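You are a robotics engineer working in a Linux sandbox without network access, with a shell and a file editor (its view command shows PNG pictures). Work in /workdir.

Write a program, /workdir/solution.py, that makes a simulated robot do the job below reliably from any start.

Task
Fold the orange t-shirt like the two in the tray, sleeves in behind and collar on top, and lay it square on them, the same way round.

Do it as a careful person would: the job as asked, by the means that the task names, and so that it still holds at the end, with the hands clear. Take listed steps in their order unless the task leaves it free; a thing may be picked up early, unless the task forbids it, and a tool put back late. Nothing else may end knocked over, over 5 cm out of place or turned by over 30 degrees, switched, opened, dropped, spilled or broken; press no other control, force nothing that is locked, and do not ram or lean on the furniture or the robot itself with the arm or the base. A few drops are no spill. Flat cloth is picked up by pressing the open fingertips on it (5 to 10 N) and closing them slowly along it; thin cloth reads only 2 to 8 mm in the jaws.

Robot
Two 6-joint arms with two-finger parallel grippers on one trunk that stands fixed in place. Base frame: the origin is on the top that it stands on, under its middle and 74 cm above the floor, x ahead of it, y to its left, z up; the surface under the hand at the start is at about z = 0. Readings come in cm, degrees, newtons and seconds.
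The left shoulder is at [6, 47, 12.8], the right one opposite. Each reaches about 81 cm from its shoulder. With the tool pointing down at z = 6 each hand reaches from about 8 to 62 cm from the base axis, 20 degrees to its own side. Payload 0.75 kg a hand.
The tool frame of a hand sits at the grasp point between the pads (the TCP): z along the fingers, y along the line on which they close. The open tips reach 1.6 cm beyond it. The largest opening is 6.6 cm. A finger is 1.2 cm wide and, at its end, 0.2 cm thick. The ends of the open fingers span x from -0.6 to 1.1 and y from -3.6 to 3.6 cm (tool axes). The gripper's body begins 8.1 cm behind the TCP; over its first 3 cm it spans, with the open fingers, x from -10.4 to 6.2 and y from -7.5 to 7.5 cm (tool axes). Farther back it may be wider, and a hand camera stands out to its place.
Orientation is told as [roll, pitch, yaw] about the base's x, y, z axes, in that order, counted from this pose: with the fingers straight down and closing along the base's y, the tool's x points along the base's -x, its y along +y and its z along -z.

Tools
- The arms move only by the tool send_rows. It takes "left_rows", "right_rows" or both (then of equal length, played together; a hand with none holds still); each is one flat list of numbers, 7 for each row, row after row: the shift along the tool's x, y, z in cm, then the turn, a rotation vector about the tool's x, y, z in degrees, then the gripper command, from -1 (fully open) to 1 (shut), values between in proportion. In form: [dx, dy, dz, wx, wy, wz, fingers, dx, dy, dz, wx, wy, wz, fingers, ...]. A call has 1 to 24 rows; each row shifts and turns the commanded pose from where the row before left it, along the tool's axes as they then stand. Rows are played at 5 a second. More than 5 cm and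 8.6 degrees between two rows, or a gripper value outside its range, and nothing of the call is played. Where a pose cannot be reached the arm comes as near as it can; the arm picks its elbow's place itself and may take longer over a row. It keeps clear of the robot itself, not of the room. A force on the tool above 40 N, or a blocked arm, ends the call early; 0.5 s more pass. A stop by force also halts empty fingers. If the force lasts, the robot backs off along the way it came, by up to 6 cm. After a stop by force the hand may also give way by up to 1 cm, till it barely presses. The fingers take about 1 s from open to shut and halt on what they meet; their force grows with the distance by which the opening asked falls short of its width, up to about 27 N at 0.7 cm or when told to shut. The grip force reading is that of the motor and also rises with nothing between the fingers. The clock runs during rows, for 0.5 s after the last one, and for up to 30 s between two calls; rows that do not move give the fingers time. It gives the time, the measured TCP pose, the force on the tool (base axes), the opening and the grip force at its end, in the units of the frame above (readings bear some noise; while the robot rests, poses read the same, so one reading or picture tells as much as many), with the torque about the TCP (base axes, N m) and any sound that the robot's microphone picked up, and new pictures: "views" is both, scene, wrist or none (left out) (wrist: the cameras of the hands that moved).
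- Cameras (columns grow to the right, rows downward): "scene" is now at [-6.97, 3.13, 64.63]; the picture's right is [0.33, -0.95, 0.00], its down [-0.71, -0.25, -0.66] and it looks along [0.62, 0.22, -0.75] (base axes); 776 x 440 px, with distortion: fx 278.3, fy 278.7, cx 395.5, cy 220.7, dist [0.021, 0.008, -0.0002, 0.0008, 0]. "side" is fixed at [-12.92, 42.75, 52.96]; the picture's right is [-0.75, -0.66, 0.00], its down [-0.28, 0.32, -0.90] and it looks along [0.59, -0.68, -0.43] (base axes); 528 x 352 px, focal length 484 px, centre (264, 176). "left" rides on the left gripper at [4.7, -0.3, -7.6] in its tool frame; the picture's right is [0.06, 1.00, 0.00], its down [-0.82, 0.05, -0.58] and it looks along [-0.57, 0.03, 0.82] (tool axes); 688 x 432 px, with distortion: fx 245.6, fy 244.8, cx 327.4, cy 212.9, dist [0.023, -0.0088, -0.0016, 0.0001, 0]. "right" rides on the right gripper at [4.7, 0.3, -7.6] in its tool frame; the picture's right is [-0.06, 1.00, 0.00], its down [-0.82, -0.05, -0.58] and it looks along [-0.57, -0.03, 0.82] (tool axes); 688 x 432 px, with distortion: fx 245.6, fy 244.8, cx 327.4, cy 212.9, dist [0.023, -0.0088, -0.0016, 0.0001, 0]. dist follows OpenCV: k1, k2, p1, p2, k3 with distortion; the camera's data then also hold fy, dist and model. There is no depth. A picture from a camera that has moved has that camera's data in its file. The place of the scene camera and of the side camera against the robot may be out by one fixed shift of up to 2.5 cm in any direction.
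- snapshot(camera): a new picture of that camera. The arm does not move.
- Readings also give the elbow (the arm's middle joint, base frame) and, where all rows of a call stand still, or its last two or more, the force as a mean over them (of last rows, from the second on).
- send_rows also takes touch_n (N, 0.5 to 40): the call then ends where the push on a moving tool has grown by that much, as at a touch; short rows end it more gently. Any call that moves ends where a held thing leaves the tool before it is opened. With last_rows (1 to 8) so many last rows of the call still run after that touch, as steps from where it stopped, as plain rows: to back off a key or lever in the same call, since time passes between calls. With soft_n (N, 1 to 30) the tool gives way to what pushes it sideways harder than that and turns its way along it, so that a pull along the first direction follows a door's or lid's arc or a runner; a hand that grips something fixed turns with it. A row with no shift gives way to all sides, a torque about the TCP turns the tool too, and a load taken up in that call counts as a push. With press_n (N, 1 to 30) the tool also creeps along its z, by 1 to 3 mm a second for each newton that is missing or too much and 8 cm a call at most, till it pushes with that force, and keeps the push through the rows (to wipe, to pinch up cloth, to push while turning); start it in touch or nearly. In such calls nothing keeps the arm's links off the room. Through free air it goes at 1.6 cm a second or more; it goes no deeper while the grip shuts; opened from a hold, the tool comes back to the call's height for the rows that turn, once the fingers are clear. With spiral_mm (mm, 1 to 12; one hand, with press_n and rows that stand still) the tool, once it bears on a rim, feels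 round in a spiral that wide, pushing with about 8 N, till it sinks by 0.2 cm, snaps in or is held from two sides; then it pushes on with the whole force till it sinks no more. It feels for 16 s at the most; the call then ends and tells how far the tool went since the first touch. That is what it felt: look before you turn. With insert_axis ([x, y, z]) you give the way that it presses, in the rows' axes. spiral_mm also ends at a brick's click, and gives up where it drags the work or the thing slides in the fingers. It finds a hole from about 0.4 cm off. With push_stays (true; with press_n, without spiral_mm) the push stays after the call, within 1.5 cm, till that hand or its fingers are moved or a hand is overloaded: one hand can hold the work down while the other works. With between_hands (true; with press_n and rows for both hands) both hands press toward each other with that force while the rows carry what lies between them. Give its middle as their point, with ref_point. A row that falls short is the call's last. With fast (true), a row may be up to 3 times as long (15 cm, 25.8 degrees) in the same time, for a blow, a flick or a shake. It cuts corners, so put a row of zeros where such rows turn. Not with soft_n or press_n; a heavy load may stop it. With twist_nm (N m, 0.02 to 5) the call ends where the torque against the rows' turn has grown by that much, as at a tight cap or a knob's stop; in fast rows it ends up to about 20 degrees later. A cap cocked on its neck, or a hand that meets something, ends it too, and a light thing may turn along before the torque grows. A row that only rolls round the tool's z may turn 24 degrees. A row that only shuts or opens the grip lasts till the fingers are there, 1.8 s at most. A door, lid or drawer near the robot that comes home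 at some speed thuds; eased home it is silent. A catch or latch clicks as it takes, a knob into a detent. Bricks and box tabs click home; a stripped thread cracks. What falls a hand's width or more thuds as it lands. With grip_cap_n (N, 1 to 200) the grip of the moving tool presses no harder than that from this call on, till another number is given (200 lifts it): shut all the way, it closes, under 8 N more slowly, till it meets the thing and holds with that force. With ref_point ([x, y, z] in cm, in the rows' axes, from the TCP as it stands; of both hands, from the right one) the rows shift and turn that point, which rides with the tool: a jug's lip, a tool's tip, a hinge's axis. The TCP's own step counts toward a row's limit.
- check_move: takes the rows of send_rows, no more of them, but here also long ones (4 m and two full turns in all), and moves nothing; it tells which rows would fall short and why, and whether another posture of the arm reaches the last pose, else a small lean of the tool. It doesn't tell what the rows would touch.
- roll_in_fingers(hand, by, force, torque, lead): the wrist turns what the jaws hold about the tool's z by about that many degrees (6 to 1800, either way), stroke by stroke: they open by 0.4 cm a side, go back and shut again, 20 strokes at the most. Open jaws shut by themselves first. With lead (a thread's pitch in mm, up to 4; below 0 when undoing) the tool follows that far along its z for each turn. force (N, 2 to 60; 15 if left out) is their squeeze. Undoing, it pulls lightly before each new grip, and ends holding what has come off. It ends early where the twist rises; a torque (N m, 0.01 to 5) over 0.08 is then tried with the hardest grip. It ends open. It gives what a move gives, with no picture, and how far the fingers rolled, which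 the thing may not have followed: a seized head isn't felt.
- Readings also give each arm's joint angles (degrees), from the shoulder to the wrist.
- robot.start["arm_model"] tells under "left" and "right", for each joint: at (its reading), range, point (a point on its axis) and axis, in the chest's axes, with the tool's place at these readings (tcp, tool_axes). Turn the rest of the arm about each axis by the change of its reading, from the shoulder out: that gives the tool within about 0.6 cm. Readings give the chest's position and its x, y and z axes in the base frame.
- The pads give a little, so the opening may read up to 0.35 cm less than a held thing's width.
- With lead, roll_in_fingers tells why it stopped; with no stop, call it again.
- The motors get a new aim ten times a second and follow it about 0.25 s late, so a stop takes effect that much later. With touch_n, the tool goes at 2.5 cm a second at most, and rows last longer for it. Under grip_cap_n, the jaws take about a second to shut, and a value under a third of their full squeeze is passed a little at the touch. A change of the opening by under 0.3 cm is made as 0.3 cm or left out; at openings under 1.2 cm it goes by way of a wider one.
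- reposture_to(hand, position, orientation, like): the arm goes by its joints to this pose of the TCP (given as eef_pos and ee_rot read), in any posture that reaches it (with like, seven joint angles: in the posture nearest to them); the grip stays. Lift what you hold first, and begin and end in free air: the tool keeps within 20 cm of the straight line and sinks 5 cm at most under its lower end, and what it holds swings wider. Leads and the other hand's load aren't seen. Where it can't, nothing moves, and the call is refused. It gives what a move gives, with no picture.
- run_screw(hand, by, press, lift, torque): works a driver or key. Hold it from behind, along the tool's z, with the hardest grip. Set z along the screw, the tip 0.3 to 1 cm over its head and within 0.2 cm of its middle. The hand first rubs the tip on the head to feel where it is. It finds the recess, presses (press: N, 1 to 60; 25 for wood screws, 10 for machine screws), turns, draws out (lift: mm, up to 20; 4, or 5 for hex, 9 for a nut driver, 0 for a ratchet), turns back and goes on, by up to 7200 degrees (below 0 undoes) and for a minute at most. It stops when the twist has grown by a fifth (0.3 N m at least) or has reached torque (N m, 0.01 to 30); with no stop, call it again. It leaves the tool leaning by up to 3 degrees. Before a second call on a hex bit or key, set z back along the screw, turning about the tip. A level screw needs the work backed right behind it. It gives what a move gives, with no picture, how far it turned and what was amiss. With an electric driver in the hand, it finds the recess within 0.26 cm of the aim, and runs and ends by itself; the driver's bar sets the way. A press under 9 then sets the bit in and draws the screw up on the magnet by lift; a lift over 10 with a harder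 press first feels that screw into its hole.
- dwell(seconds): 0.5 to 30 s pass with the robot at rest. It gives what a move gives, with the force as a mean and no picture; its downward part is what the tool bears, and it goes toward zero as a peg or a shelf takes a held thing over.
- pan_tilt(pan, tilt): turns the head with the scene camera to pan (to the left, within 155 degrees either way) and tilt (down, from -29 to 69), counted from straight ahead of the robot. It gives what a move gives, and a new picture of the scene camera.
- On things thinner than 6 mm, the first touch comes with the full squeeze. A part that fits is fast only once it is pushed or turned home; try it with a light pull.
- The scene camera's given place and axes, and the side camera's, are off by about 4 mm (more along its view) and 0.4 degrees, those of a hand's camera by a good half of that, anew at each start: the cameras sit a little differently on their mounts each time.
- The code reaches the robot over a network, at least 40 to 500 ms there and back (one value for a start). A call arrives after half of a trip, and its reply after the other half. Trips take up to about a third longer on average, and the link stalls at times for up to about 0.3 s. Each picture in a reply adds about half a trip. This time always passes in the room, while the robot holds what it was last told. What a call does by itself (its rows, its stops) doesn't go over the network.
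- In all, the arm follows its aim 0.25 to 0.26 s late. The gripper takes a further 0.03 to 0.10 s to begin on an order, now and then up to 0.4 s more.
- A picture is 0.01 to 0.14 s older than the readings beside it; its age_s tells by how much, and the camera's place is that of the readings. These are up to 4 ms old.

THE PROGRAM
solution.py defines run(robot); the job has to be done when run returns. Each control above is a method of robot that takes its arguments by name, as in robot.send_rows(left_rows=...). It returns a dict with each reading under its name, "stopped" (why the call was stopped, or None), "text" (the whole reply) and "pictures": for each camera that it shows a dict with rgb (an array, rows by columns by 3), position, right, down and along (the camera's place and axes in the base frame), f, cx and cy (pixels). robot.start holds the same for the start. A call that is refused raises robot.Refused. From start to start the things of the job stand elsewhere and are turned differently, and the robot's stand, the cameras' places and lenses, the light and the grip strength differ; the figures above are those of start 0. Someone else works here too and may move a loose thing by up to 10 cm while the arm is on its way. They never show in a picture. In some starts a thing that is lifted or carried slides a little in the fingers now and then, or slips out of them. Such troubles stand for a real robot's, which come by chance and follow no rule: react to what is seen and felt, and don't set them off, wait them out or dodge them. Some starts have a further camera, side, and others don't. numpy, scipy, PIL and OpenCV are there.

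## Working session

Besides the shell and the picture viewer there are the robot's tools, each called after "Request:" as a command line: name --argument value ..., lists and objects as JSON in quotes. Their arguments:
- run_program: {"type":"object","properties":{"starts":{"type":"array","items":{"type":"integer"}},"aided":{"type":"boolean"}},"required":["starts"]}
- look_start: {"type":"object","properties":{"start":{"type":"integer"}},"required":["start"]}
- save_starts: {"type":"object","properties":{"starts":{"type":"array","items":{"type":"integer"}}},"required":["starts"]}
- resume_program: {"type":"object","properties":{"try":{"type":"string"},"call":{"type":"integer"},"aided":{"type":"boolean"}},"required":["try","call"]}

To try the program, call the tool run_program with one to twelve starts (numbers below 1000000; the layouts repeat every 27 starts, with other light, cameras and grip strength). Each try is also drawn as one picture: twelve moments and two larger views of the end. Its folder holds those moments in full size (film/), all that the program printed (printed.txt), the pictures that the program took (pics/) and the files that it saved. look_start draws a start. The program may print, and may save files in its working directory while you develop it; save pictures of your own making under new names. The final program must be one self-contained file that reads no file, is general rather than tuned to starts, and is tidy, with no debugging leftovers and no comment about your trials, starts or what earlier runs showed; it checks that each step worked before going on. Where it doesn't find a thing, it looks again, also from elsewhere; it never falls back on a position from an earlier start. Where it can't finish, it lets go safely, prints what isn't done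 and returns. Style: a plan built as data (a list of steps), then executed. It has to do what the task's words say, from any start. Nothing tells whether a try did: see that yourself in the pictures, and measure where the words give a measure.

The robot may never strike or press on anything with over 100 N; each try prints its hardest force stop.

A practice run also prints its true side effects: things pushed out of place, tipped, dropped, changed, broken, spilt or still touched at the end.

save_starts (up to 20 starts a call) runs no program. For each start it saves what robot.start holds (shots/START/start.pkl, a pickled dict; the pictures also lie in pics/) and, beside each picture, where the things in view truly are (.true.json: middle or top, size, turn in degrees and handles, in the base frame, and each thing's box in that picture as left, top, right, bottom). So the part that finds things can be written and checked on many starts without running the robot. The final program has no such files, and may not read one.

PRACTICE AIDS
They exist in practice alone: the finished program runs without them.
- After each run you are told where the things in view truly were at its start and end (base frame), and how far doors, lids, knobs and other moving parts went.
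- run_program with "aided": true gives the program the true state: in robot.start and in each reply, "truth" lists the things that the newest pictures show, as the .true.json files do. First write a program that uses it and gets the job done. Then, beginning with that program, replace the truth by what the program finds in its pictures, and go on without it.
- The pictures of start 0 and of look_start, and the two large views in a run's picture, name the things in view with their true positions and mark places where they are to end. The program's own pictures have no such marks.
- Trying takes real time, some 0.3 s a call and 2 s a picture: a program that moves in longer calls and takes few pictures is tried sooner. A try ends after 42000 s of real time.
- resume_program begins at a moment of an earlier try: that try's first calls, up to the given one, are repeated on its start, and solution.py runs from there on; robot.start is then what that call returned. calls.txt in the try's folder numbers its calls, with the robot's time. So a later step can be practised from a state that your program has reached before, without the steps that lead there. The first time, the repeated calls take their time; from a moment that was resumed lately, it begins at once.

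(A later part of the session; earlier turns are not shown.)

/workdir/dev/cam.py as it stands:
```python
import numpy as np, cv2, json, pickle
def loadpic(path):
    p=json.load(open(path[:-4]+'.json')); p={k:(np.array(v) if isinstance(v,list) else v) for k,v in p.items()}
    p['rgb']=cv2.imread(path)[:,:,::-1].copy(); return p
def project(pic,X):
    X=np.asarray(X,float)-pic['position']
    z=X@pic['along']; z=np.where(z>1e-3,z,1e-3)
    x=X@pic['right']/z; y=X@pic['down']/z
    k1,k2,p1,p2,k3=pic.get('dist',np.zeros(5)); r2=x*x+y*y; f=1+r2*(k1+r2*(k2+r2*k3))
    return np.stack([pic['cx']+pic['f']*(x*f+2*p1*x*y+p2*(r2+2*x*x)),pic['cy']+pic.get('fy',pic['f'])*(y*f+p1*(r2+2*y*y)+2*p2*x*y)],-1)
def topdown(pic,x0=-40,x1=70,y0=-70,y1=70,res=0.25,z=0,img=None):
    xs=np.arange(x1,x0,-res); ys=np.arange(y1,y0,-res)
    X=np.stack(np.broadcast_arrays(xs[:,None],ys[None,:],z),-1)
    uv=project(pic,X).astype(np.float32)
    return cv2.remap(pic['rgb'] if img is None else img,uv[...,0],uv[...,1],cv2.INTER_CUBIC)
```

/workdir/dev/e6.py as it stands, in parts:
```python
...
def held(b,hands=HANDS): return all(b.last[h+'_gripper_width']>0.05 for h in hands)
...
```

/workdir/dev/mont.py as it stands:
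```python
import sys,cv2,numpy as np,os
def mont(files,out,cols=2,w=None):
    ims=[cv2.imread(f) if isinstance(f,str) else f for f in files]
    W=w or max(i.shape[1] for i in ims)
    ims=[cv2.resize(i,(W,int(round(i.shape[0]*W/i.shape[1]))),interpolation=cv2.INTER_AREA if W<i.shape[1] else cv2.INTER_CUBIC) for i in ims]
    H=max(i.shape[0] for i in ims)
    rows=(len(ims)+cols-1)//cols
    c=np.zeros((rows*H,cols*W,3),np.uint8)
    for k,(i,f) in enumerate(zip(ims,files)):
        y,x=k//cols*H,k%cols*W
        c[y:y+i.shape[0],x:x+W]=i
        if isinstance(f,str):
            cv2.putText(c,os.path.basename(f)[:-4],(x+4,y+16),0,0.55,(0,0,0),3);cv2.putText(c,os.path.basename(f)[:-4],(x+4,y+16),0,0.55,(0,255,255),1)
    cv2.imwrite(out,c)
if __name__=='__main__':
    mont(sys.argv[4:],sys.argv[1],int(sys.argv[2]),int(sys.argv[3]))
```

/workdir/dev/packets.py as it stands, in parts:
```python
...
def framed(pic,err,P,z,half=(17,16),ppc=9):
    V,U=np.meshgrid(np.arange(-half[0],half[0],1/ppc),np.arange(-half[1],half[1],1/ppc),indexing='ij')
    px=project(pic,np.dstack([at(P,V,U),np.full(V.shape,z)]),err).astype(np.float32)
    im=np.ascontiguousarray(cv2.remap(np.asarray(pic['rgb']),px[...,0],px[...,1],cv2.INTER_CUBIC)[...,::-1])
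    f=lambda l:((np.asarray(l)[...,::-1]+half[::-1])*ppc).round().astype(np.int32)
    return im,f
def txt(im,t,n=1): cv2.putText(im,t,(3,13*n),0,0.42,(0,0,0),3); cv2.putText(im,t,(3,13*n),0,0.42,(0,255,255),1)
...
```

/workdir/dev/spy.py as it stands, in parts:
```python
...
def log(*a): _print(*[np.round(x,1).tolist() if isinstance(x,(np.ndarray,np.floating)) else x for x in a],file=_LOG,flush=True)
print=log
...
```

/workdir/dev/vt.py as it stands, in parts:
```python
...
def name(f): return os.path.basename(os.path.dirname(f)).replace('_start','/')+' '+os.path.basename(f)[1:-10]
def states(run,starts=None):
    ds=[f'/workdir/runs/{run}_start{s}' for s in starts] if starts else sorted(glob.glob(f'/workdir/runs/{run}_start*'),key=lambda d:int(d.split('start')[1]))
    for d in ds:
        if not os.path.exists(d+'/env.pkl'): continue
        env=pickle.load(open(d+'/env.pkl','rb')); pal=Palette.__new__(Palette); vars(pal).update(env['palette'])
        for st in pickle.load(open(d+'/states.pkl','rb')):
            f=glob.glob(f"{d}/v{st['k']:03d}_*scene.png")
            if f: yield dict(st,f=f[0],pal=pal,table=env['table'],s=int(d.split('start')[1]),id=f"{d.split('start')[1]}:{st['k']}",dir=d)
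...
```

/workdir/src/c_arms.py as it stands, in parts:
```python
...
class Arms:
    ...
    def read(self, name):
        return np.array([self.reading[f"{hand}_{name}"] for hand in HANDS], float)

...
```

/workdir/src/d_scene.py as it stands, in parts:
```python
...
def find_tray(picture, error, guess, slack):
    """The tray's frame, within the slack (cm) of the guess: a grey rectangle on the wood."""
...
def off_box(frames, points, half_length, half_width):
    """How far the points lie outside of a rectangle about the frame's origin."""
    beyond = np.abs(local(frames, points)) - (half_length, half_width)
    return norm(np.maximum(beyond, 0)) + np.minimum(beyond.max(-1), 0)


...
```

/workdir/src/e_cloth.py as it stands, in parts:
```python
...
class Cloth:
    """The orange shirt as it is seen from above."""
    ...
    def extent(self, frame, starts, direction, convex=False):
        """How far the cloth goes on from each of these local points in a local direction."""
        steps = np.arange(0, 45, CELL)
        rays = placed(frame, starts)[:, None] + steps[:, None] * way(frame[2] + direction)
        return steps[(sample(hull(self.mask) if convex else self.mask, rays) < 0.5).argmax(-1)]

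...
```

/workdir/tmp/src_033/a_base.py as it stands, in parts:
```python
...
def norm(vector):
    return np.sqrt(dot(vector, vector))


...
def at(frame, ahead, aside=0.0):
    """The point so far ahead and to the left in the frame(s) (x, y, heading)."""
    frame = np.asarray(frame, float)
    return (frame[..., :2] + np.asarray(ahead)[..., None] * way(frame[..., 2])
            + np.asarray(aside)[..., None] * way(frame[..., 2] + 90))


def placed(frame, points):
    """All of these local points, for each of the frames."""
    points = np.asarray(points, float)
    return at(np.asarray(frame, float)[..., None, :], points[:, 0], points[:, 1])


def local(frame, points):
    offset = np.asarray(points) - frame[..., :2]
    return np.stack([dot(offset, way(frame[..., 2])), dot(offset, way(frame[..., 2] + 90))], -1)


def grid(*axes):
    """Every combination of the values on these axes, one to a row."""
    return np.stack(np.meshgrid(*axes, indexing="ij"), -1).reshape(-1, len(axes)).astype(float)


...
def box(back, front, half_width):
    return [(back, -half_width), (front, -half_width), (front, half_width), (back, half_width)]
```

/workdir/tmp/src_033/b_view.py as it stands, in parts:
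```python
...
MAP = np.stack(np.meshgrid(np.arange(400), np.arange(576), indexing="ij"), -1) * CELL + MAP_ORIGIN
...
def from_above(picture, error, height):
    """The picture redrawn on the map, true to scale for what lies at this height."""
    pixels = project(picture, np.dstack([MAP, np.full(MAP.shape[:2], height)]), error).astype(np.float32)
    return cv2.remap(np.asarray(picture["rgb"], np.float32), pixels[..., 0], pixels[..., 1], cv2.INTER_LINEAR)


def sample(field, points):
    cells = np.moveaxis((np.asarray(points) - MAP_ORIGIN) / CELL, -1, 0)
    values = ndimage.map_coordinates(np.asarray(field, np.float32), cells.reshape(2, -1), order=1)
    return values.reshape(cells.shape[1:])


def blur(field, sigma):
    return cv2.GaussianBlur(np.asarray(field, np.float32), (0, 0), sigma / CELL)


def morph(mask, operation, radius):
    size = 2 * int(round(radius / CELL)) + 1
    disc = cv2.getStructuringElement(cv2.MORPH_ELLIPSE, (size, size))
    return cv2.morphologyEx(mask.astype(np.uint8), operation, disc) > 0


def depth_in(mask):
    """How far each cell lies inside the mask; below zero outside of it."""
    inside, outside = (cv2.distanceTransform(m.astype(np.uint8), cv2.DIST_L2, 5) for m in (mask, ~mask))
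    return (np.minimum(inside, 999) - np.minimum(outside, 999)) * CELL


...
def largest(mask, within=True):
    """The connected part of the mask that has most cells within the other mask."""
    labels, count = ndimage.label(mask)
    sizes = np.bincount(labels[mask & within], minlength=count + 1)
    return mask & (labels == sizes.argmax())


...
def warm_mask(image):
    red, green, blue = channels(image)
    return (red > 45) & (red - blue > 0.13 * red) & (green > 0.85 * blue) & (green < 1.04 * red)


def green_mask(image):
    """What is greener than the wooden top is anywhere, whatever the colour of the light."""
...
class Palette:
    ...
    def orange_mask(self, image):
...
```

View /workdir/tmp/m.png

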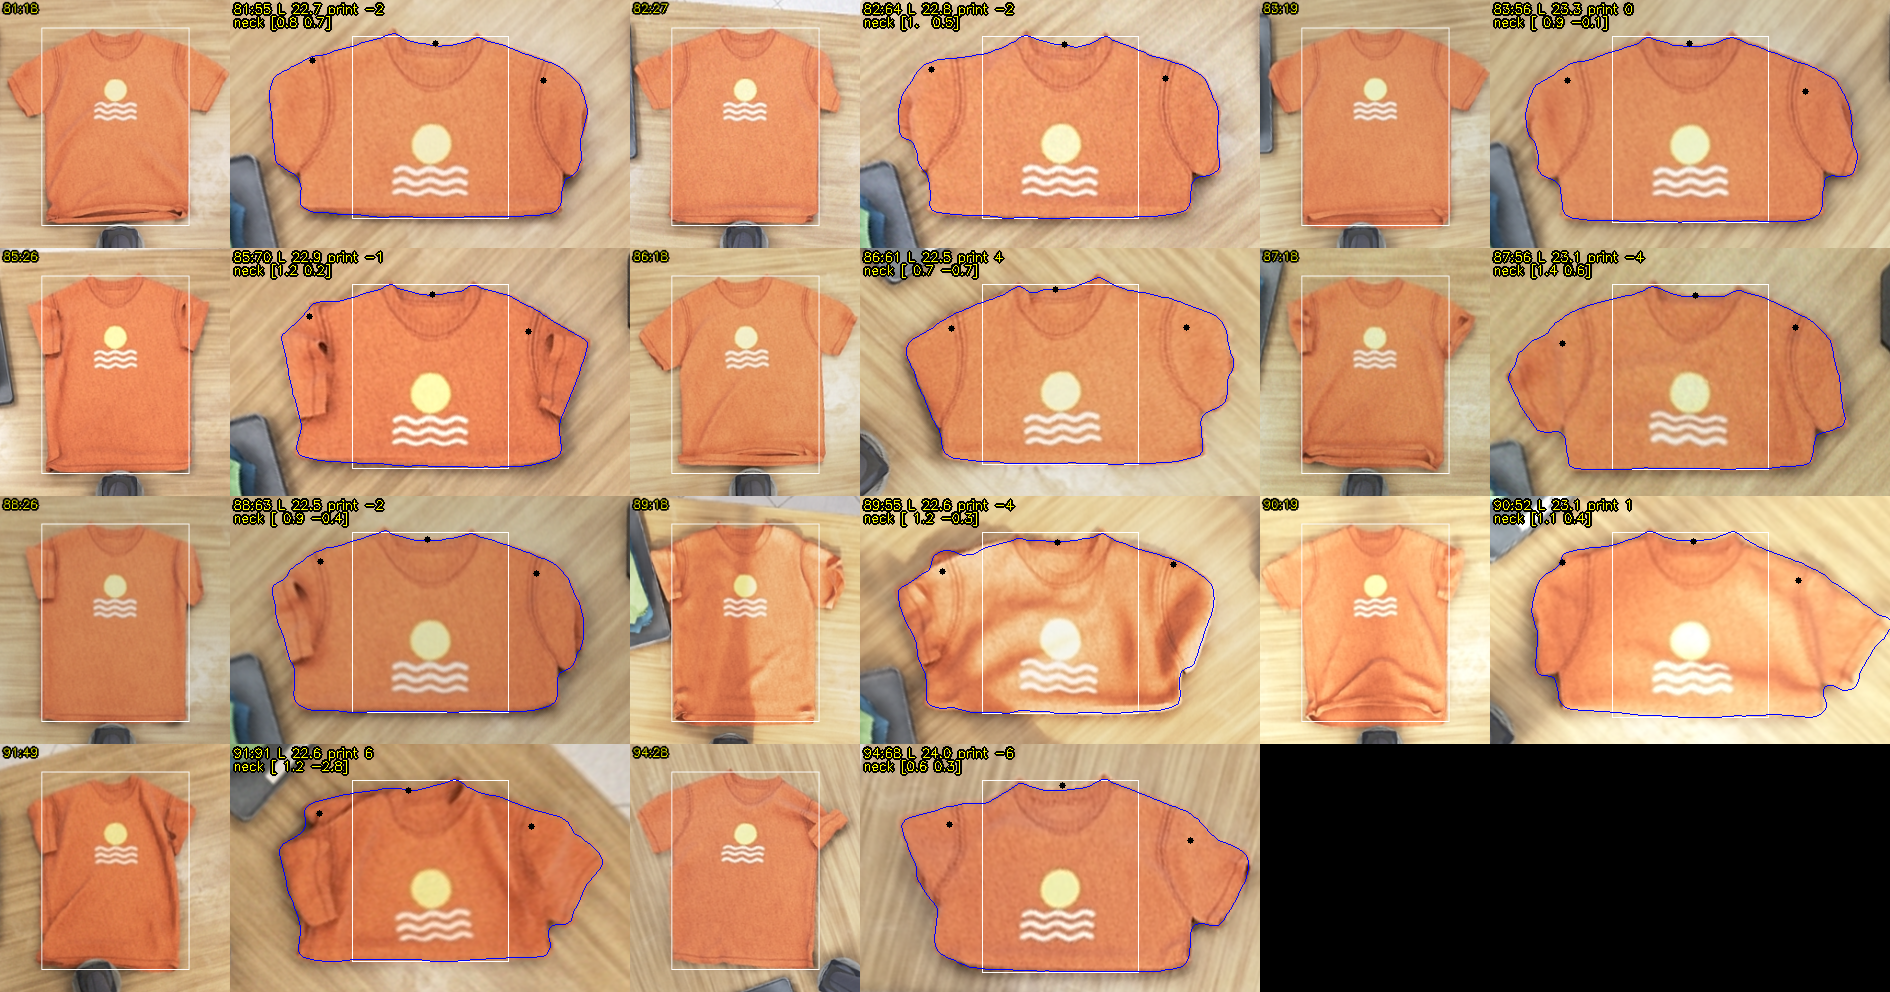

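```bash
cd /workdir && cat > tmp/t8.py <<'E'
exec(open('/workdir/dev/vt.py').read())
np.set_printoptions(precision=1,suppress=True,sign=' ',floatmode='fixed',linewidth=200)
def fp(picture,error,palette,tray,h0,h1):
    camera=np.asarray(picture['position']); height=h0+h1*local(tray,MAP)[...,0].clip(-11,11)
    image = from_above(picture, error, height)
    behind = camera[:2] + (MAP - camera[:2]) * camera[2] / (camera[2] - h0)
    in_front = off_box(tray, behind, 15, 11.75) < -1
    mask = palette.orange_mask(image) | morph(warm_mask(image) & ~green_mask(image) & in_front, cv2.MORPH_OPEN, 0.5)
    mask = largest(ndimage.binary_fill_holes(mask), in_front)
    return Cloth(image, mask),image
def prof(c,P):
    return [c.extent(P,grid(range(-7,9),[0]),s) for s in (90,-90)]+[c.extent(P,grid([0],range(-7,8)),s) for s in (0,180)]
for run in ('032','033','034'):
  for st in states(run):
    if st.get('on_pile') and st['act'] in('fold_sides','return_tray') and st['truth']:
        g=st['truth']['folded green t-shirt']; P=np.r_[g['centre'][:2],g['yaw']-90]; o=st['truth']['orange t-shirt']; p=loadpic(st['f'])
        c,image=fp(p,st['error'],st['pal'],st['tray'],5.6,0.07); pr=prof(c,P)
        us=np.arange(-7,7.1,0.5); sh=np.arange(-4,4.1,0.25); tm=np.interp(np.abs(us),(0,2.5,5.4,14.8),(1.2,1.0,0,4))
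        fit=np.array([(c.extent(P,grid([0],us+s),180)+tm) for s in sh]); fit=fit-fit.mean(1,keepdims=True); f2=fit-0.7*np.outer(fit@us/(us@us),us)
        shade=np.log(image[...,1]+10); seams=np.maximum(blur(shade,0.6)-blur(shade,0.2),0)*(depth_in(c.mask)>1)
        a=np.arange(-70,71,7); top=np.median(pr[3]); best=[(sample(seams,placed(P,np.c_[-top+r*np.cos(np.radians(a)),s+5.6*np.sin(np.radians(a))])).mean(),s,r) for s in sh for r in np.arange(3.5,8,0.25)]
        print(f"{st['id']:6s}",st['act'][:4],'cam',local(P,np.array(p['position'][:2])).round(),'med',np.array([np.median(x) for x in pr]),'max',np.array([x.max() for x in pr]),'neck',local(P,o['neck'][:2]),'fit',np.array([sh[fit.std(1).argmin()],sh[f2.std(1).argmin()],f2.std(1).min(),max(best)[1]]))
E
python3 tmp/t8.py
```

```text
54:58  fold cam [ 23.0 -38.0] med [ 10.5   9.0  10.8  10.8] max [ 11.0   9.8  11.0  11.5] neck [-10.0  -0.1] fit [ 0.5  0.5  0.2  1.2]
54:65  retu cam [-39.0 -44.0] med [ 11.2   8.8  10.8  10.8] max [ 12.8   9.8  11.5  11.8] neck [-10.1  -0.3] fit [-0.5 -0.5  0.2 -0.2]
55:59  fold cam [-34.0  33.0] med [ 10.2  10.4  12.8  10.2] max [ 10.8  11.0  14.0  11.8] neck [-9.5 -0.6] fit [-0.2 -1.0  0.3 -1.8]
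56:58  fold cam [-35.0  26.0] med [ 10.2  10.4  12.5   9.5] max [ 10.8  11.5  13.5  11.0] neck [-9.2 -0.3] fit [ 0.5 -0.2  0.4 -1.2]
56:65  retu cam [-47.0 -23.0] med [ 10.0   9.0  13.0   9.8] max [ 10.2  10.0  13.5  11.2] neck [-9.2 -0.3] fit [ 1.2 -0.8  0.5  1.5]
60:59  fold cam [-39.0  21.0] med [ 10.2   8.9  10.5  11.5] max [ 11.2  10.8  12.0  12.5] neck [-11.5  -1.2] fit [ 0.2 -1.2  0.6 -0.8]
60:66  retu cam [-42.0 -37.0] med [ 11.1   9.2  10.5  11.8] max [ 12.2  10.2  11.5  12.8] neck [-11.6  -1.1] fit [-0.2 -1.5  0.6  1.0]
61:83  fold cam [ 23.0 -38.0] med [ 10.5   9.5  10.0  11.5] max [ 11.2   9.8  10.8  13.2] neck [-10.0   0.1] fit [ 0.8  1.0  0.3  1.8]
61:87  retu cam [ 23.0 -38.0] med [ 10.5   9.5  10.0  11.5] max [ 11.2   9.8  10.8  13.2] neck [-10.0   0.1] fit [ 0.8  1.0  0.3  1.8]
61:94  retu cam [-52.0 -34.0] med [ 10.6   9.2  12.0  11.5] max [ 11.2   9.8  16.0  11.8] neck [-10.0   0.2] fit [-1.5 -1.5  0.5  0.5]
63:63  fold cam [ 27.0 -37.0] med [ 11.5   7.6  10.8  11.2] max [ 11.5   8.0  12.0  12.0] neck [-10.0   1.2] fit [ 2.2  2.2  0.2  2.8]
63:70  retu cam [-31.0 -50.0] med [ 12.0   7.5  10.8  11.2] max [ 12.2   8.2  11.5  11.5] neck [-10.0   1.1] fit [ 2.2  2.2  0.5  1.8]
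64:63  fold cam [ 15.0 -36.0] med [ 11.0   9.2  11.5  11.2] max [ 11.5   9.8  12.0  12.2] neck [-10.4   0.2] fit [ 0.5  0.2  0.2  1.5]
64:69  retu cam [ 15.0 -36.0] med [ 11.0   9.2  11.5  11.2] max [ 11.5   9.8  12.0  12.2] neck [-10.4   0.2] fit [ 0.8  0.2  0.2  1.5]
64:76  retu cam [  3.0 -43.0] med [ 11.2   9.2  11.5  11.2] max [ 11.8   9.8  12.0  12.0] neck [-10.4   0.3] fit [ 1.0  0.5  0.2  1.8]
64:83  retu cam [-31.0 -36.0] med [ 11.2   9.2  11.0  10.8] max [ 11.8   9.5  12.2  12.0] neck [-10.3   0.3] fit [ 0.8  0.2  0.2  1.2]
65:56  fold cam [-33.0  30.0] med [ 10.0   9.9  10.8  11.8] max [ 10.2  11.5  11.8  13.0] neck [-10.5  -1.1] fit [-0.2 -1.8  0.4 -1.2]
65:63  retu cam [-52.0 -32.0] med [ 10.4   9.5  11.2  11.8] max [ 11.2  10.0  12.2  12.5] neck [-10.5  -1.2] fit [ 1.8  0.0  0.4 -1.2]
72:58  fold cam [ 32.0 -38.0] med [ 10.8   8.8  11.0  11.5] max [ 11.2   9.5  11.8  12.8] neck [-10.0   0.8] fit [ 1.5  2.0  0.3  2.8]
75:58  fold cam [-39.0  18.0] med [ 10.0  10.0  11.0  11.8] max [ 10.0  11.5  12.5  13.5] neck [-10.8  -2.0] fit [-1.8 -2.2  0.3 -1.8]
76:67  fold cam [-41.0  23.0] med [ 10.2   9.5  11.2  10.5] max [ 10.8  10.2  12.8  12.0] neck [-9.7 -0.2] fit [ 0.0 -0.5  0.3  0.2]
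76:74  retu cam [-51.0 -24.0] med [ 10.5   8.9  11.2  10.8] max [ 10.5   9.5  12.8  12.2] neck [-9.7 -0.2] fit [ 1.0  0.0  0.4  2.2]
58:96  fold cam [-38.0  24.0] med [  9.8   9.6  11.8  10.8] max [ 10.8  10.2  13.0  11.5] neck [-9.5 -0.6] fit [-1.0 -1.0  0.4 -0.8]
62:72  fold cam [-30.0  36.0] med [ 11.5   9.0  11.5  10.5] max [ 11.8   9.5  12.2  11.5] neck [-9.8  1.0] fit [ 0.5  0.2  0.3 -0.8]
68:80  fold cam [-33.0  25.0] med [  9.2  10.0  11.8  10.2] max [  9.5  10.2  12.2  10.8] neck [-9.6  0.4] fit [ 0.5  0.5  0.3  0.2]
70:80  fold cam [ 26.0 -38.0] med [  9.5   9.5  13.5   9.5] max [  9.8   9.8  13.8  10.2] neck [-8.0 -0.9] fit [-0.2  0.0  0.4 -0.5]
73:80  fold cam [ 21.0 -42.0] med [  9.2   9.8  15.0   9.8] max [  9.5  10.2  15.5  10.5] neck [-8.4  1.0] fit [ 0.0  0.5  0.3  2.0]
78:80  fold cam [-35.0  32.0] med [  9.8  10.0  11.5  10.2] max [ 10.0  10.5  12.0  10.8] neck [-9.4  0.2] fit [ 0.0 -0.2  0.4 -0.8]
79:80  fold cam [ 22.0 -37.0] med [  9.5  11.0  12.0  10.5] max [  9.5  11.8  12.5  11.8] neck [-9.9 -2.6] fit [-2.5 -2.5  0.2 -1.5]
80:84  fold cam [ 31.0  20.0] med [  9.8  10.0  11.8  11.5] max [ 10.0  10.8  12.5  12.5] neck [-10.6   1.5] fit [ 0.8  1.0  0.3  1.5]
81:55  fold cam [-40.0  25.0] med [ 10.2  10.0  10.5  11.5] max [ 10.8  10.0  11.2  12.2] neck [-10.7   1.0] fit [ 1.0  1.0  0.2  0.2]
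81:62  retu cam [-42.0 -39.0] med [ 10.4   9.8  10.5  11.5] max [ 10.8  10.5  11.2  12.2] neck [-10.7   0.9] fit [ 1.0  1.0  0.3  0.8]
82:64  fold cam [-37.0  25.0] med [  9.8  10.2  10.2  12.0] max [ 10.0  10.8  12.2  13.0] neck [-11.2   1.3] fit [ 1.2  1.8  0.2  0.2]
82:71  retu cam [-46.0 -29.0] med [  9.9  10.0  10.0  12.0] max [ 10.2  10.0  12.2  13.2] neck [-11.2   1.4] fit [ 1.2  1.2  0.2  2.0]
83:56  fold cam [-38.0  28.0] med [ 10.1  10.5  12.0  12.8] max [ 10.5  11.2  12.8  13.8] neck [-11.7  -0.1] fit [ 0.0  0.0  0.2 -0.8]
83:63  retu cam [-47.0 -22.0] med [  9.8  10.8  11.8  12.5] max [ 10.0  11.2  12.5  14.0] neck [-11.8  -0.3] fit [-0.2 -0.2  0.3  0.2]
85:70  fold cam [-37.0  24.0] med [ 10.2  10.5  10.5  12.2] max [ 10.5  11.0  11.5  13.2] neck [-11.3   0.7] fit [ 0.8  0.8  0.1 -0.2]
85:77  retu cam [-49.0 -26.0] med [ 10.5  10.0  10.5  12.0] max [ 10.8  10.5  12.0  13.0] neck [-11.3   0.8] fit [ 1.0  0.5  0.3  0.5]
86:61  fold cam [ 31.0 -39.0] med [ 10.8  10.8  12.5   9.8] max [ 11.5  11.2  12.8  10.8] neck [-9.2 -0.3] fit [ 0.0  0.0  0.2  0.5]
87:56  fold cam [-40.0  23.0] med [ 13.1   7.2  10.2  12.5] max [ 13.5   8.2  11.8  13.0] neck [-11.7   3.3] fit [ 4.0  4.0  0.7  1.8]
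88:63  fold cam [-37.0  25.0] med [ 10.2  11.4  10.8  11.8] max [ 10.5  11.8  11.5  13.0] neck [-11.0  -0.8] fit [-0.8 -1.0  0.2 -0.5]
88:70  retu cam [-54.0 -30.0] med [ 10.8  10.9  11.2  11.8] max [ 10.8  11.2  12.0  13.0] neck [-11.0  -0.8] fit [-0.5 -0.5  0.3 -1.2]
89:55  fold cam [-38.0  22.0] med [ 10.5  10.5  10.5  11.8] max [ 11.0  10.8  11.0  13.0] neck [-11.0   0.0] fit [ 0.2  0.0  0.2 -1.0]
89:62  retu cam [-51.0 -14.0] med [  9.5  10.6  10.8  11.5] max [  9.8  10.8  11.5  13.2] neck [-10.9  -0.1] fit [ 0.0 -0.2  0.2 -0.2]
90:52  fold cam [ 31.0 -36.0] med [  9.9  10.4  12.5  10.2] max [ 10.8  10.8  13.0  11.2] neck [-9.4  0.7] fit [ 0.8  0.8  0.2  1.5]
91:91  fold cam [ 20.0 -38.0] med [ 10.5  11.1  12.0  10.8] max [ 10.8  12.2  12.2  11.8] neck [-9.6 -3.2] fit [-1.8 -2.5  0.3 -1.0]
94:68  fold cam [-27.0  17.0] med [  9.8  10.4  11.2  12.5] max [ 10.0  10.5  12.8  13.8] neck [-11.9   1.5] fit [ 1.2  1.5  0.2  1.2]
94:75  retu cam [-31.0   2.0] med [  9.5  10.5  11.2  12.5] max [ 10.0  10.8  12.8  13.8] neck [-11.9   1.6] fit [ 1.5  1.8  0.2  1.5]
```

```bash
cd /workdir && ls runs/034_start82/film | tail -5 && cat > dev/lays.py <<'E'
# usage: lays.py RUN starts: every lay of the shirt and the end state
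exec(open('/workdir/dev/vt.py').read())
from packets import framed,txt
ims=[]
for st in states(sys.argv[1],sys.argv[2:]):
    if st['act']!='fold_sides': continue
    P=np.r_[at(st['tray'],*st['pile_in_tray'][:2]),st['tray'][2]+st['pile_in_tray'][2]]
    for f in [x for x in sorted(glob.glob(st['dir']+'/v*lay_square*scene.png')) if st['k0']<int(os.path.basename(x)[1:4])<=st['k']]+[st['f']]:
        im,g=framed(loadpic(f),st['error'],P,5.9,(16,15),8); cv2.polylines(im,[g(box(-11.45,11.45,9.45))],True,(255,255,255),1); txt(im,name(f)); ims.append(im)
mont(ims,'/workdir/tmp/m.png',8)
E
python3 dev/lays.py 034 81 82 83 85 86 88 89 90
```

```text
07_105s.png
08_126s.png
09_145s.png
10_161s.png
11_175s.png
```

View /workdir/tmp/m.png

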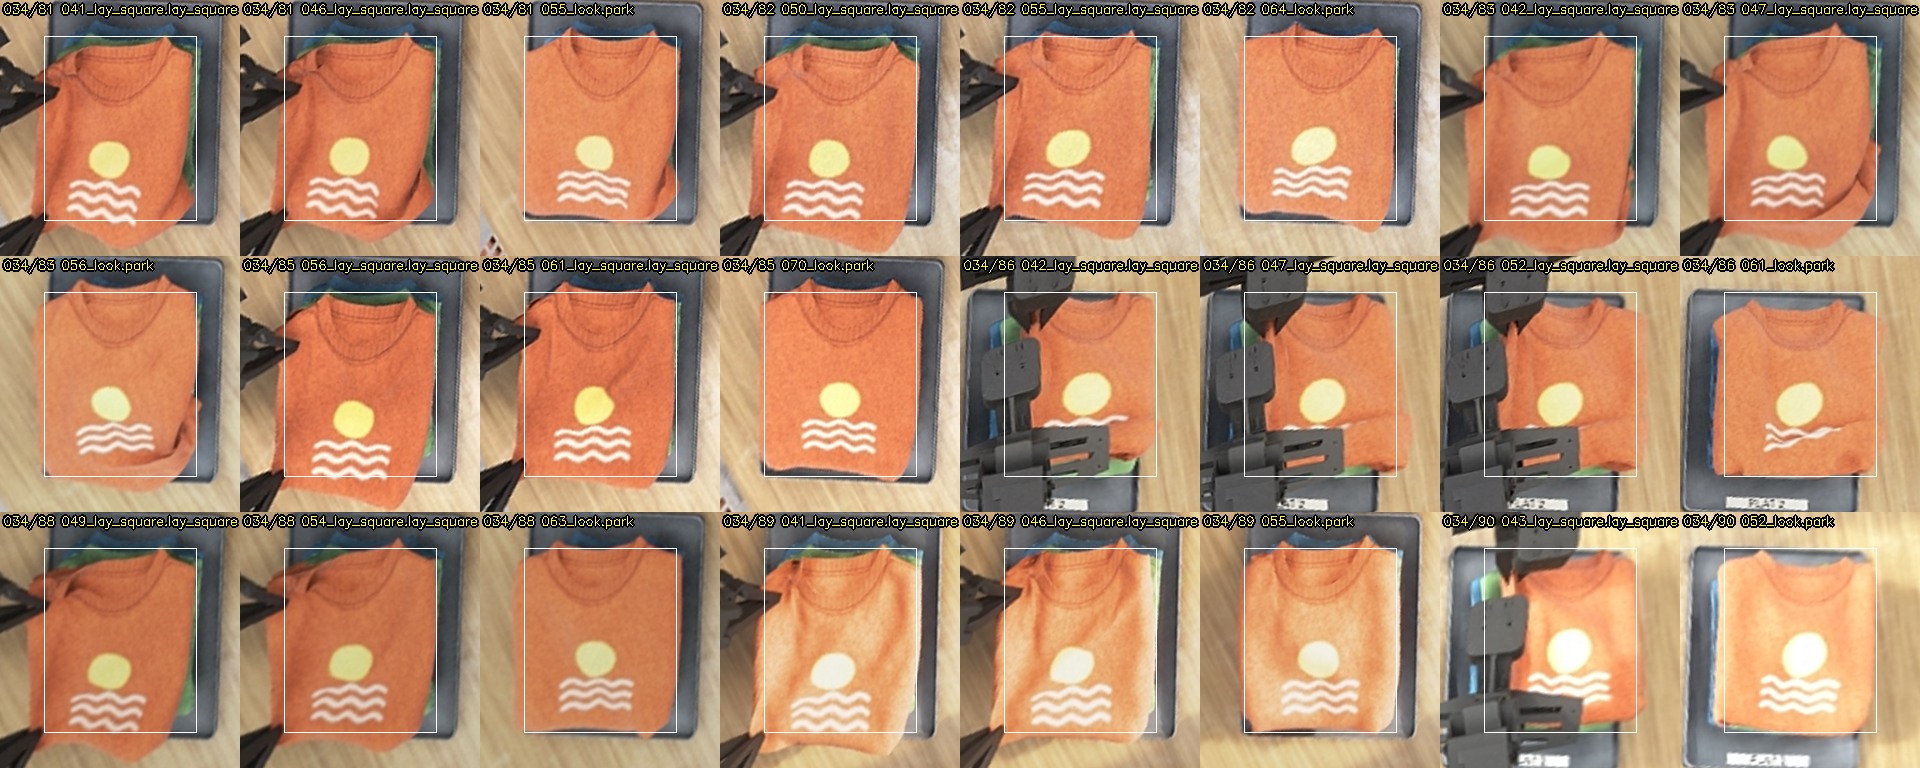

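```bash
cd /workdir && sed '/^for run in/,$d' tmp/t8.py > tmp/t9.py && cat >> tmp/t9.py <<'E'
def meas(c,P,s):
    side=c.extent(P,grid(range(-7,9),[0]),90*s); us=s*np.arange(0,7.1)
    return np.array([side[:6].mean(),side[-6:].mean(),c.extent(P,grid([0],us[3:]),0).mean(),(c.extent(P,grid([0],us),180)+np.interp(np.abs(us),(0,2.5,5.4,14.8),(1.2,1.0,0,4))).mean()])
R=[]
for run in ('033','034'):
  for st in states(run):
    if st.get('on_pile') and st['act']=='fold_sides' and st['s']!=87:
        g=st['truth']['folded green t-shirt']; P=np.r_[g['centre'][:2],g['yaw']-90]; o=st['truth']['orange t-shirt']; p=loadpic(st['f'])
        l=[l.split() for l in open(st['dir']+'/log.txt') if l.startswith('M ')][-1]; s=int(l[2])*int(l[3])
        fs=[x for x in sorted(glob.glob(st['dir']+'/v*scene.png')) if st['k0']<int(os.path.basename(x)[1:4])<st['k']]
        c=fp(p,st['error'],st['pal'],st['tray'],5.6,0.07)[0]; fin=meas(c,P,s); held=meas(fp(loadpic(fs[-1]),st['error'],st['pal'],st['tray'],5.6,0.07)[0],P,s); other=meas(c,P,-s)
        cam=local(P,np.array(p['position'][:2]))*(1,s); mid=(fin[2]+other[2]-0.5-fin[3]-other[3])/4
        print(f"{st['id']:6s}",cam.round(),'held',held,'fin-held',fin-held,'other-fin',other-fin,'mid',round(mid,1),'mid+heldcollar',round(mid+held[3],1)); R.append(np.r_[cam,fin-held,mid+held[3],mid-(held[2]-held[3])/2])
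R=np.array(R)
for m in (R[:,0]<0,R[:,0]>0): print(R[m].mean(0),R[m].std(0))
E
python3 tmp/t9.py
```

```text
58:96  [-38.0  24.0] held [  9.3   7.4   9.4  11.5] fin-held [ 1.1  0.6  0.5  0.1] other-fin [-0.5  1.3  2.5 -0.2] mid -0.3 mid+heldcollar 11.3
62:72  [-30.0  36.0] held [  9.9  10.7  12.4  11.4] fin-held [ 1.5  0.7 -1.2  0.3] other-fin [-2.0 -2.7  0.7 -0.8] mid -0.1 mid+heldcollar 11.4
68:80  [-33.0  25.0] held [  8.6   8.3  12.0  11.1] fin-held [ 0.7  0.4 -0.8  0.1] other-fin [ 0.8  1.3  1.0 -0.2] mid 0.2 mid+heldcollar 11.3
70:80  [ 26.0 -38.0] held [  8.8   9.6  12.3  10.1] fin-held [ 0.4 -0.1  0.3  0.1] other-fin [ 0.5 -0.0  0.8  0.3] mid 1.3 mid+heldcollar 11.3
73:80  [ 21.0 -42.0] held [  9.4   9.5  14.4  10.2] fin-held [-0.2 -0.2 -0.2 -0.3] other-fin [ 0.5  0.5  0.9  1.0] mid 2.0 mid+heldcollar 12.3
78:80  [-35.0  32.0] held [  8.5   8.7  12.8  10.2] fin-held [ 1.0  0.9 -1.2  0.8] other-fin [ 0.9  0.0 -0.1 -0.1] mid 0.2 mid+heldcollar 10.4
79:80  [ 22.0 -37.0] held [  9.3   9.7  10.7  11.8] fin-held [ 0.0 -0.2  0.4 -0.1] other-fin [ 2.3  1.1  1.2 -0.7] mid 0.0 mid+heldcollar 11.8
80:84  [ 31.0  20.0] held [  9.5   8.6  10.4  12.4] fin-held [ 0.3  1.0  1.2 -0.3] other-fin [ 0.5 -0.6  0.6  0.3] mid -0.3 mid+heldcollar 12.1
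81:55  [-40.0  25.0] held [  9.4   9.2  12.2  11.8] fin-held [ 0.8  0.8 -1.1  0.3] other-fin [-0.2 -0.1 -0.7  0.1] mid -0.9 mid+heldcollar 11.0
82:64  [-37.0  25.0] held [  9.1   9.3  13.1  12.2] fin-held [ 0.7  0.4 -1.4  0.3] other-fin [ 0.8  0.5 -1.5  0.5] mid -1.0 mid+heldcollar 11.2
83:56  [-38.0  28.0] held [  8.9  10.1  13.0  12.7] fin-held [ 1.2  0.1 -0.8  1.0] other-fin [ 1.0 -0.3 -0.7 -0.5] mid -0.9 mid+heldcollar 11.8
85:70  [-37.0  24.0] held [  9.5   9.5  12.7  12.5] fin-held [ 0.8  0.5 -1.5  0.5] other-fin [ 0.4  0.1 -0.8 -0.0] mid -1.2 mid+heldcollar 11.2
86:61  [ 31.0 -39.0] held [ 11.4  11.0  11.2  10.9] fin-held [-0.5 -0.3  0.8 -0.3] other-fin [-0.5  0.5  0.4  0.0] mid 0.7 mid+heldcollar 11.6
88:63  [-37.0  25.0] held [  9.7   9.2  12.6  12.3] fin-held [ 0.6  0.8 -1.6  0.5] other-fin [ 1.3  0.8 -0.3 -0.4] mid -1.0 mid+heldcollar 11.3
89:55  [-38.0  22.0] held [  9.9   9.7  11.8  12.3] fin-held [ 0.9  0.3 -1.2  0.3] other-fin [-0.1  0.1 -0.3 -0.5] mid -1.1 mid+heldcollar 11.3
90:52  [ 31.0 -36.0] held [ 10.6  10.8  11.1  11.6] fin-held [-0.2 -1.4  1.3 -0.9] other-fin [-0.3  1.3 -0.2  0.6] mid 0.5 mid+heldcollar 12.1
91:91  [ 20.0 -38.0] held [ 10.1  10.2  10.8  11.8] fin-held [ 0.0  0.1  0.5  0.0] other-fin [ 0.3  1.9  0.6 -0.5] mid -0.1 mid+heldcollar 11.7
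94:68  [-27.0  17.0] held [  9.2   8.7  13.1  13.0] fin-held [ 0.7  0.6 -0.7  0.2] other-fin [ 0.6  0.9 -1.4  0.4] mid -1.0 mid+heldcollar 12.0
[-35.4  25.8   0.9   0.5  -1.0   0.4  11.3  -0.8] [ 3.6  4.8  0.3  0.2  0.5  0.3  0.4  0.6]
[ 26.1 -30.0  -0.0  -0.2   0.6  -0.3  11.9   0.4] [  4.8  20.4   0.3   0.6   0.5   0.3   0.3   0.3]
```

```bash
cd /workdir && cat > dev/moved.py <<'E'
# usage: moved.py RUN..: moves of the tray or the shirt in calls that don't touch them
exec(open('/workdir/dev/vt.py').read())
np.set_printoptions(precision=1,suppress=True,sign=' ',floatmode='fixed',linewidth=200)
n=0
for run in sys.argv[1:]:
  for d in sorted(glob.glob(f'/workdir/runs/{run}_start*')):
    if not os.path.exists(d+'/rec.pkl'): continue
    L={l.split()[0]:l.strip() for l in open(d+'/log.txt') if l[0].isdigit()}; last={}; n+=1
    for k,tag,r in pickle.load(open(d+'/rec.pkl','rb')):
        for t in r.get('truth') or []:
            c=np.array(t['centre'][:2]); p=last.get(t['name'],c); last[t['name']]=c
            if t['name']=='ironing tray' and norm(c-p)>0.5 and not ('slide_tray' in tag and any(f' w0.{i}' in L[str(k)] for i in range(10))): print(d[14:],'TRAY',c-p,L[str(k)][:130])
            if t['name']=='orange t-shirt' and norm(c-p)>1.5 and ('pinch' in tag.split('.')[-1] or 'look' in tag or ('draw_tray' in tag) or 'release' in tag): print(d[14:],'SHIRT',c-p,L[str(k)][:130])
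print(n)
E
python3 dev/moved.py 025 026 028 032 033 034
cat > tmp/t10.py <<'E'
exec(open('/workdir/dev/vt.py').read())
np.set_printoptions(precision=1,suppress=True,sign=' ',floatmode='fixed',linewidth=200)
for run in ('033','034'):
  for st in states(run):
    if st['act']=='fold_sides' and st['s']!=87:
        T=st['truth']['ironing tray']; T=np.r_[T['centre'][:2],T['yaw']-90]
        fs=[x for x in sorted(glob.glob(st['dir']+'/v*scene.png')) if st['k0']<int(os.path.basename(x)[1:4])<st['k']]
        o=[]
        for f in (fs[0],fs[-1],st['f']):
            B=find_tray(loadpic(f),st['error'],T+(3,-4,5),10.4); o.append(None if B is None else B-T)
        print(st['id'],*o)
E
python3 tmp/t10.py
```

```text
025_start21 TRAY [-1.0 -0.2] 21 pinch.shut t=61.5 |l 23.5,19.8,0.8 F6 w0.16 |r 30.3,-5.8,0.5 F9 w0.18
028_start17 TRAY [-3.6  0.6] 32 pinch.shut t=79.5 |l 61.7,9.4,-1.5 F8 w0.26 |r 34.8,17.5,1.1 F12 w0.34
028_start17 TRAY [ 1.9 -7.2] 33 spread.hang_by_two t=83.1 |l 57.8,5.2,16.8 F1 w0.23 |r 34.9,8.9,16.6 F-2 w0.0 !! stopped in row 11 (right hand): the held thing
028_start23 TRAY [ 0.1 -0.9] 53 slide_tray.release t=147.9 |l 25.2,6.9,0.3 F2 w2.38
028_start23 TRAY [-0.2  0.6] 54 slide_tray.release t=149.2 |l 24.8,7.4,7.4 F-4 w2.37
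028_start37 TRAY [-1.0  0.6] 26 hang_by_two.release t=75.0 |l 44.1,11.0,1.1 F2 w2.98 |r 43.1,-19.0,1.1 F11 w2.69
028_start37 TRAY [-0.1 -0.8] 84 slide_tray.release t=238.2 |l 34.5,41.6,0.4 F5 w2.34
028_start39 TRAY [ 0.5 -0.1] 53 slide_tray.shut t=147.9 |l 37.0,24.5,0.4 F19 w1.29
032_start61 TRAY [-0.2  0.6] 59 slide_tray.release t=162.4 |l 28.4,10.9,0.3 F11 w2.35
032_start64 TRAY [ 0.7 -0.2] 81 slide_tray.release t=205.1 |l 45.9,21.5,0.7 F8 w2.32
032_start75 TRAY [-0.4 -0.4] 33 slide_tray.release t=84.4 |l 38.5,34.5,0.3 F8 w2.3
033_start57 TRAY [-0.5  0.4] 7 slide_tray.release t=14.9 |r 19.7,11.9,0.6 F2 w2.38
033_start57 TRAY [-2.3 -0.5] 36 open_out.hang_by_two t=99.4 |l 0.3,8.3,1.1 F24 w0.22 |r 10.5,-24.1,1.3 F5 w0.36
033_start57 TRAY [-0.5 -0.3] 37 hang_by_two.release t=101.2 |l 0.5,8.3,1.1 F32 w2.79 |r 10.5,-24.2,1.2 F1 w2.95
033_start57 TRAY [-2.2  0.2] 38 hang_by_two.release t=102.7 |l -2.7,8.7,6.5 F-4 w3.02 |r 7.5,-25.6,9.0 F-6 w2.95
033_start57 TRAY [ 1.7 -0.1] 63 draw_tray.slide_tray t=178.8 |l 14.3,10.8,1.6 F-1 w2.63 !! stopped in row 1 (left hand): the force on the tool passed its limit
033_start79 TRAY [ 0.0 -0.8] 39 slide_tray.release t=109.6 |l 28.3,11.1,0.7 F2 w2.44
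033_start79 TRAY [-0.1  0.5] 40 slide_tray.release t=110.8 |l 28.1,11.5,8.0 F-5 w2.44
034_start87 TRAY [ 0.9 -0.8] 54 fold_sides.fold_sides t=139.9 |l 27.0,29.5,6.3 F33 w3.33 |r 22.3,23.0,6.6 F10 w3.54
034_start87 TRAY [ 1.8 -1.5] 55 fold_sides.fold_sides t=141.4 |l 26.4,29.8,12.1 F-5 w3.48 |r 22.5,22.5,9.7 F-2 w3.45
034_start88 TRAY [-0.7  0.0] 68 slide_tray.release t=176.3 |l 51.8,46.1,0.2 F12 w2.31
61
58:96 [-0.3 -0.1  0.7] [-0.3 -0.1  0.8] [-0.0  0.3  0.4]
62:72 [-0.0  0.3  0.2] [ 0.0  0.4  0.8] [ 0.1  0.4  0.5]
68:80 [-0.2  0.0 -0.9] [-0.3 -0.0  0.7] [-0.3  0.0  0.5]
70:80 [-0.3 -0.4 -0.2] [-0.3 -0.5 -0.0] [-0.3  0.1  0.0]
73:80 [-0.1  0.1 -0.6] [-0.0  0.1 -0.7] [-0.0  0.1 -0.5]
78:80 [-0.2  0.2  0.6] [-0.4  0.0  0.6] [-0.2  0.0  0.4]
79:80 [-0.1 -0.0 -0.6] [-0.3 -0.1  1.0] [-0.4  0.0  0.6]
80:84 [-0.1 -0.0  0.2] [-0.1  0.0  0.2] [-0.0 -0.0  0.0]
81:55 [-0.2  0.0  0.0] [-0.2  0.0 -0.1] [-0.2  0.1  0.1]
82:64 [-0.1  0.1  0.7] [-0.3  0.1  1.0] [-0.3  0.3  1.2]
83:56 [-0.1  0.1 -0.2] [-0.2  0.0 -0.2] [-0.2  0.0 -0.2]
85:70 [-0.1  0.0 -0.4] [-0.2 -0.1 -0.3] [-0.1  0.2 -0.1]
86:61 [-0.1  0.1  0.0] [-0.2  0.1  0.2] [-0.1  0.2  0.0]
88:63 [ 0.1 -0.0 -0.0] [-0.0 -0.1 -0.0] [ 0.0  0.1  0.0]
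89:55 [ 0.1 -0.0  0.3] [ 0.2 -0.0  0.3] [ 0.2 -0.0  0.2]
90:52 [-0.2  0.0  0.7] [-0.3  0.1  0.9] [-0.3  0.1  1.1]
91:91 [-0.3 -0.2 -0.5] [-0.3 -0.1 -0.9] [-0.1  0.1 -0.4]
94:68 [-0.1  0.2  0.3] [-0.2  0.2  0.3] [-0.2  0.2  0.3]
```

```bash
cd /workdir && grep -h 'fold_sides.fold_sides' runs/034_start*/log.txt | awk '{print}' | grep -E ',[4-7]\.[0-9] F' | cut -c1-120 | head -36; grep -h 'pinch.shut' runs/034_start*/log.txt | grep -o 'F-\?[0-9]*' | tr -d F | sort -n | tr '\n' ' '
```

```text
49 fold_sides.fold_sides t=129.9 |l 43.6,25.7,5.7 F4 w3.52 |r 35.2,10.8,5.4 F4 w3.52
51 fold_sides.fold_sides t=133.4 |l 31.9,32.4,5.4 F5 w3.52 |r 23.4,17.7,5.2 F2 w3.52
53 fold_sides.fold_sides t=136.1 |l 29.6,28.5,5.9 F17 w3.48 |r 25.2,21.9,5.7 F6 w3.52
58 fold_sides.fold_sides t=150.6 |l 40.9,26.0,5.4 F4 w3.45 |r 33.2,11.2,5.5 F6 w3.5
60 fold_sides.fold_sides t=154.0 |l 28.7,32.3,5.4 F5 w3.46 |r 20.8,17.1,5.3 F4 w3.51
62 fold_sides.fold_sides t=156.7 |l 26.0,28.3,5.4 F9 w3.45 |r 22.5,21.6,5.7 F8 w3.51
50 fold_sides.fold_sides t=142.1 |l 44.1,25.8,5.4 F4 w3.5 |r 36.6,10.4,4.7 F0 w3.53
52 fold_sides.fold_sides t=145.6 |l 32.0,31.9,5.3 F3 w3.5 |r 24.3,16.7,5.1 F3 w3.53
54 fold_sides.fold_sides t=148.5 |l 29.6,28.0,5.5 F9 w3.47 |r 25.9,20.8,5.4 F4 w3.53
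64 fold_sides.fold_sides t=171.8 |l 41.4,25.8,5.3 F4 w3.51 |r 33.3,10.9,5.4 F13 w3.45
66 fold_sides.fold_sides t=175.2 |l 29.2,31.6,5.3 F10 w3.54 |r 21.0,16.8,5.2 F6 w3.45
68 fold_sides.fold_sides t=178.2 |l 26.7,27.8,5.6 F17 w3.51 |r 22.7,21.2,5.6 F8 w3.48
55 fold_sides.fold_sides t=152.9 |l 28.4,34.6,5.4 F4 w3.46 |r 26.4,18.0,5.7 F3 w3.51
57 fold_sides.fold_sides t=156.4 |l 42.1,32.8,5.5 F3 w3.46 |r 40.1,16.2,5.8 F4 w3.51
59 fold_sides.fold_sides t=159.5 |l 42.0,28.3,5.8 F12 w3.51 |r 41.0,20.8,6.7 F8 w3.48
50 fold_sides.fold_sides t=133.7 |l 41.1,26.3,5.7 F16 w3.57 |r 32.3,11.8,5.5 F5 w3.54
52 fold_sides.fold_sides t=137.1 |l 29.5,33.1,5.5 F17 w3.42 |r 20.3,18.7,5.9 F8 w3.54
54 fold_sides.fold_sides t=139.9 |l 27.0,29.5,6.3 F33 w3.33 |r 22.3,23.0,6.6 F10 w3.54
57 fold_sides.fold_sides t=153.7 |l 41.6,25.7,5.5 F6 w3.45 |r 34.1,10.8,5.4 F3 w3.53
59 fold_sides.fold_sides t=157.4 |l 29.5,31.8,5.2 F9 w3.46 |r 21.6,16.9,5.3 F3 w3.52
61 fold_sides.fold_sides t=160.5 |l 27.3,27.8,5.6 F20 w3.42 |r 23.3,21.2,5.8 F5 w3.52
49 fold_sides.fold_sides t=135.3 |l 40.8,25.7,5.3 F5 w3.47 |r 32.4,11.2,5.4 F9 w3.49
51 fold_sides.fold_sides t=138.8 |l 28.8,32.3,5.3 F7 w3.47 |r 20.2,17.7,5.1 F4 w3.51
53 fold_sides.fold_sides t=141.5 |l 26.3,28.7,5.6 F14 w3.44 |r 22.3,21.8,5.4 F4 w3.51
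46 fold_sides.fold_sides t=124.9 |l 25.7,35.6,5.3 F8 w3.46 |r 23.6,18.9,5.5 F5 w3.49
48 fold_sides.fold_sides t=128.8 |l 39.3,34.3,5.1 F4 w3.46 |r 37.5,17.5,5.6 F5 w3.49
50 fold_sides.fold_sides t=132.2 |l 39.2,29.6,5.4 F8 w3.46 |r 38.5,21.9,6.4 F8 w3.46
85 fold_sides.fold_sides t=216.8 |l 20.4,29.5,5.5 F18 w3.37 |r 21.8,13.4,5.6 F15 w3.51
87 fold_sides.fold_sides t=220.5 |l 33.9,30.9,5.6 F19 w3.56 |r 35.6,14.5,6.2 F11 w3.37
89 fold_sides.fold_sides t=223.4 |l 35.2,26.4,6.2 F24 w3.49 |r 36.0,18.9,6.5 F12 w3.42
62 fold_sides.fold_sides t=162.5 |l 31.0,18.4,5.7 F4 w3.52 |r 22.1,4.2,5.5 F5 w3.46
64 fold_sides.fold_sides t=166.1 |l 19.4,25.2,5.7 F15 w3.46 |r 10.3,11.1,5.3 F6 w3.49
66 fold_sides.fold_sides t=168.9 |l 16.6,21.4,5.8 F14 w3.46 |r 12.2,15.5,5.7 F12 w3.46
3 5 6 7 7 7 8 8 8 8 9 10 10 10 10 10 11 11 11 11 11 11 11 11 11 11 11 11 12 12 12 12 12 12 12 12 12 13 13 13 13 13 13 13 13 13 13 13 13 13 13 13 14 14 14 14 14 14 14 14 14 14 14 14 15 15 15 15 15 15 15 15 15 15 15 15 15 15 15 16 16 16 16 16 16 16 16 16 17 17 17 17 18 18 18 18 18 18 19 21 21 22 23 24 
```

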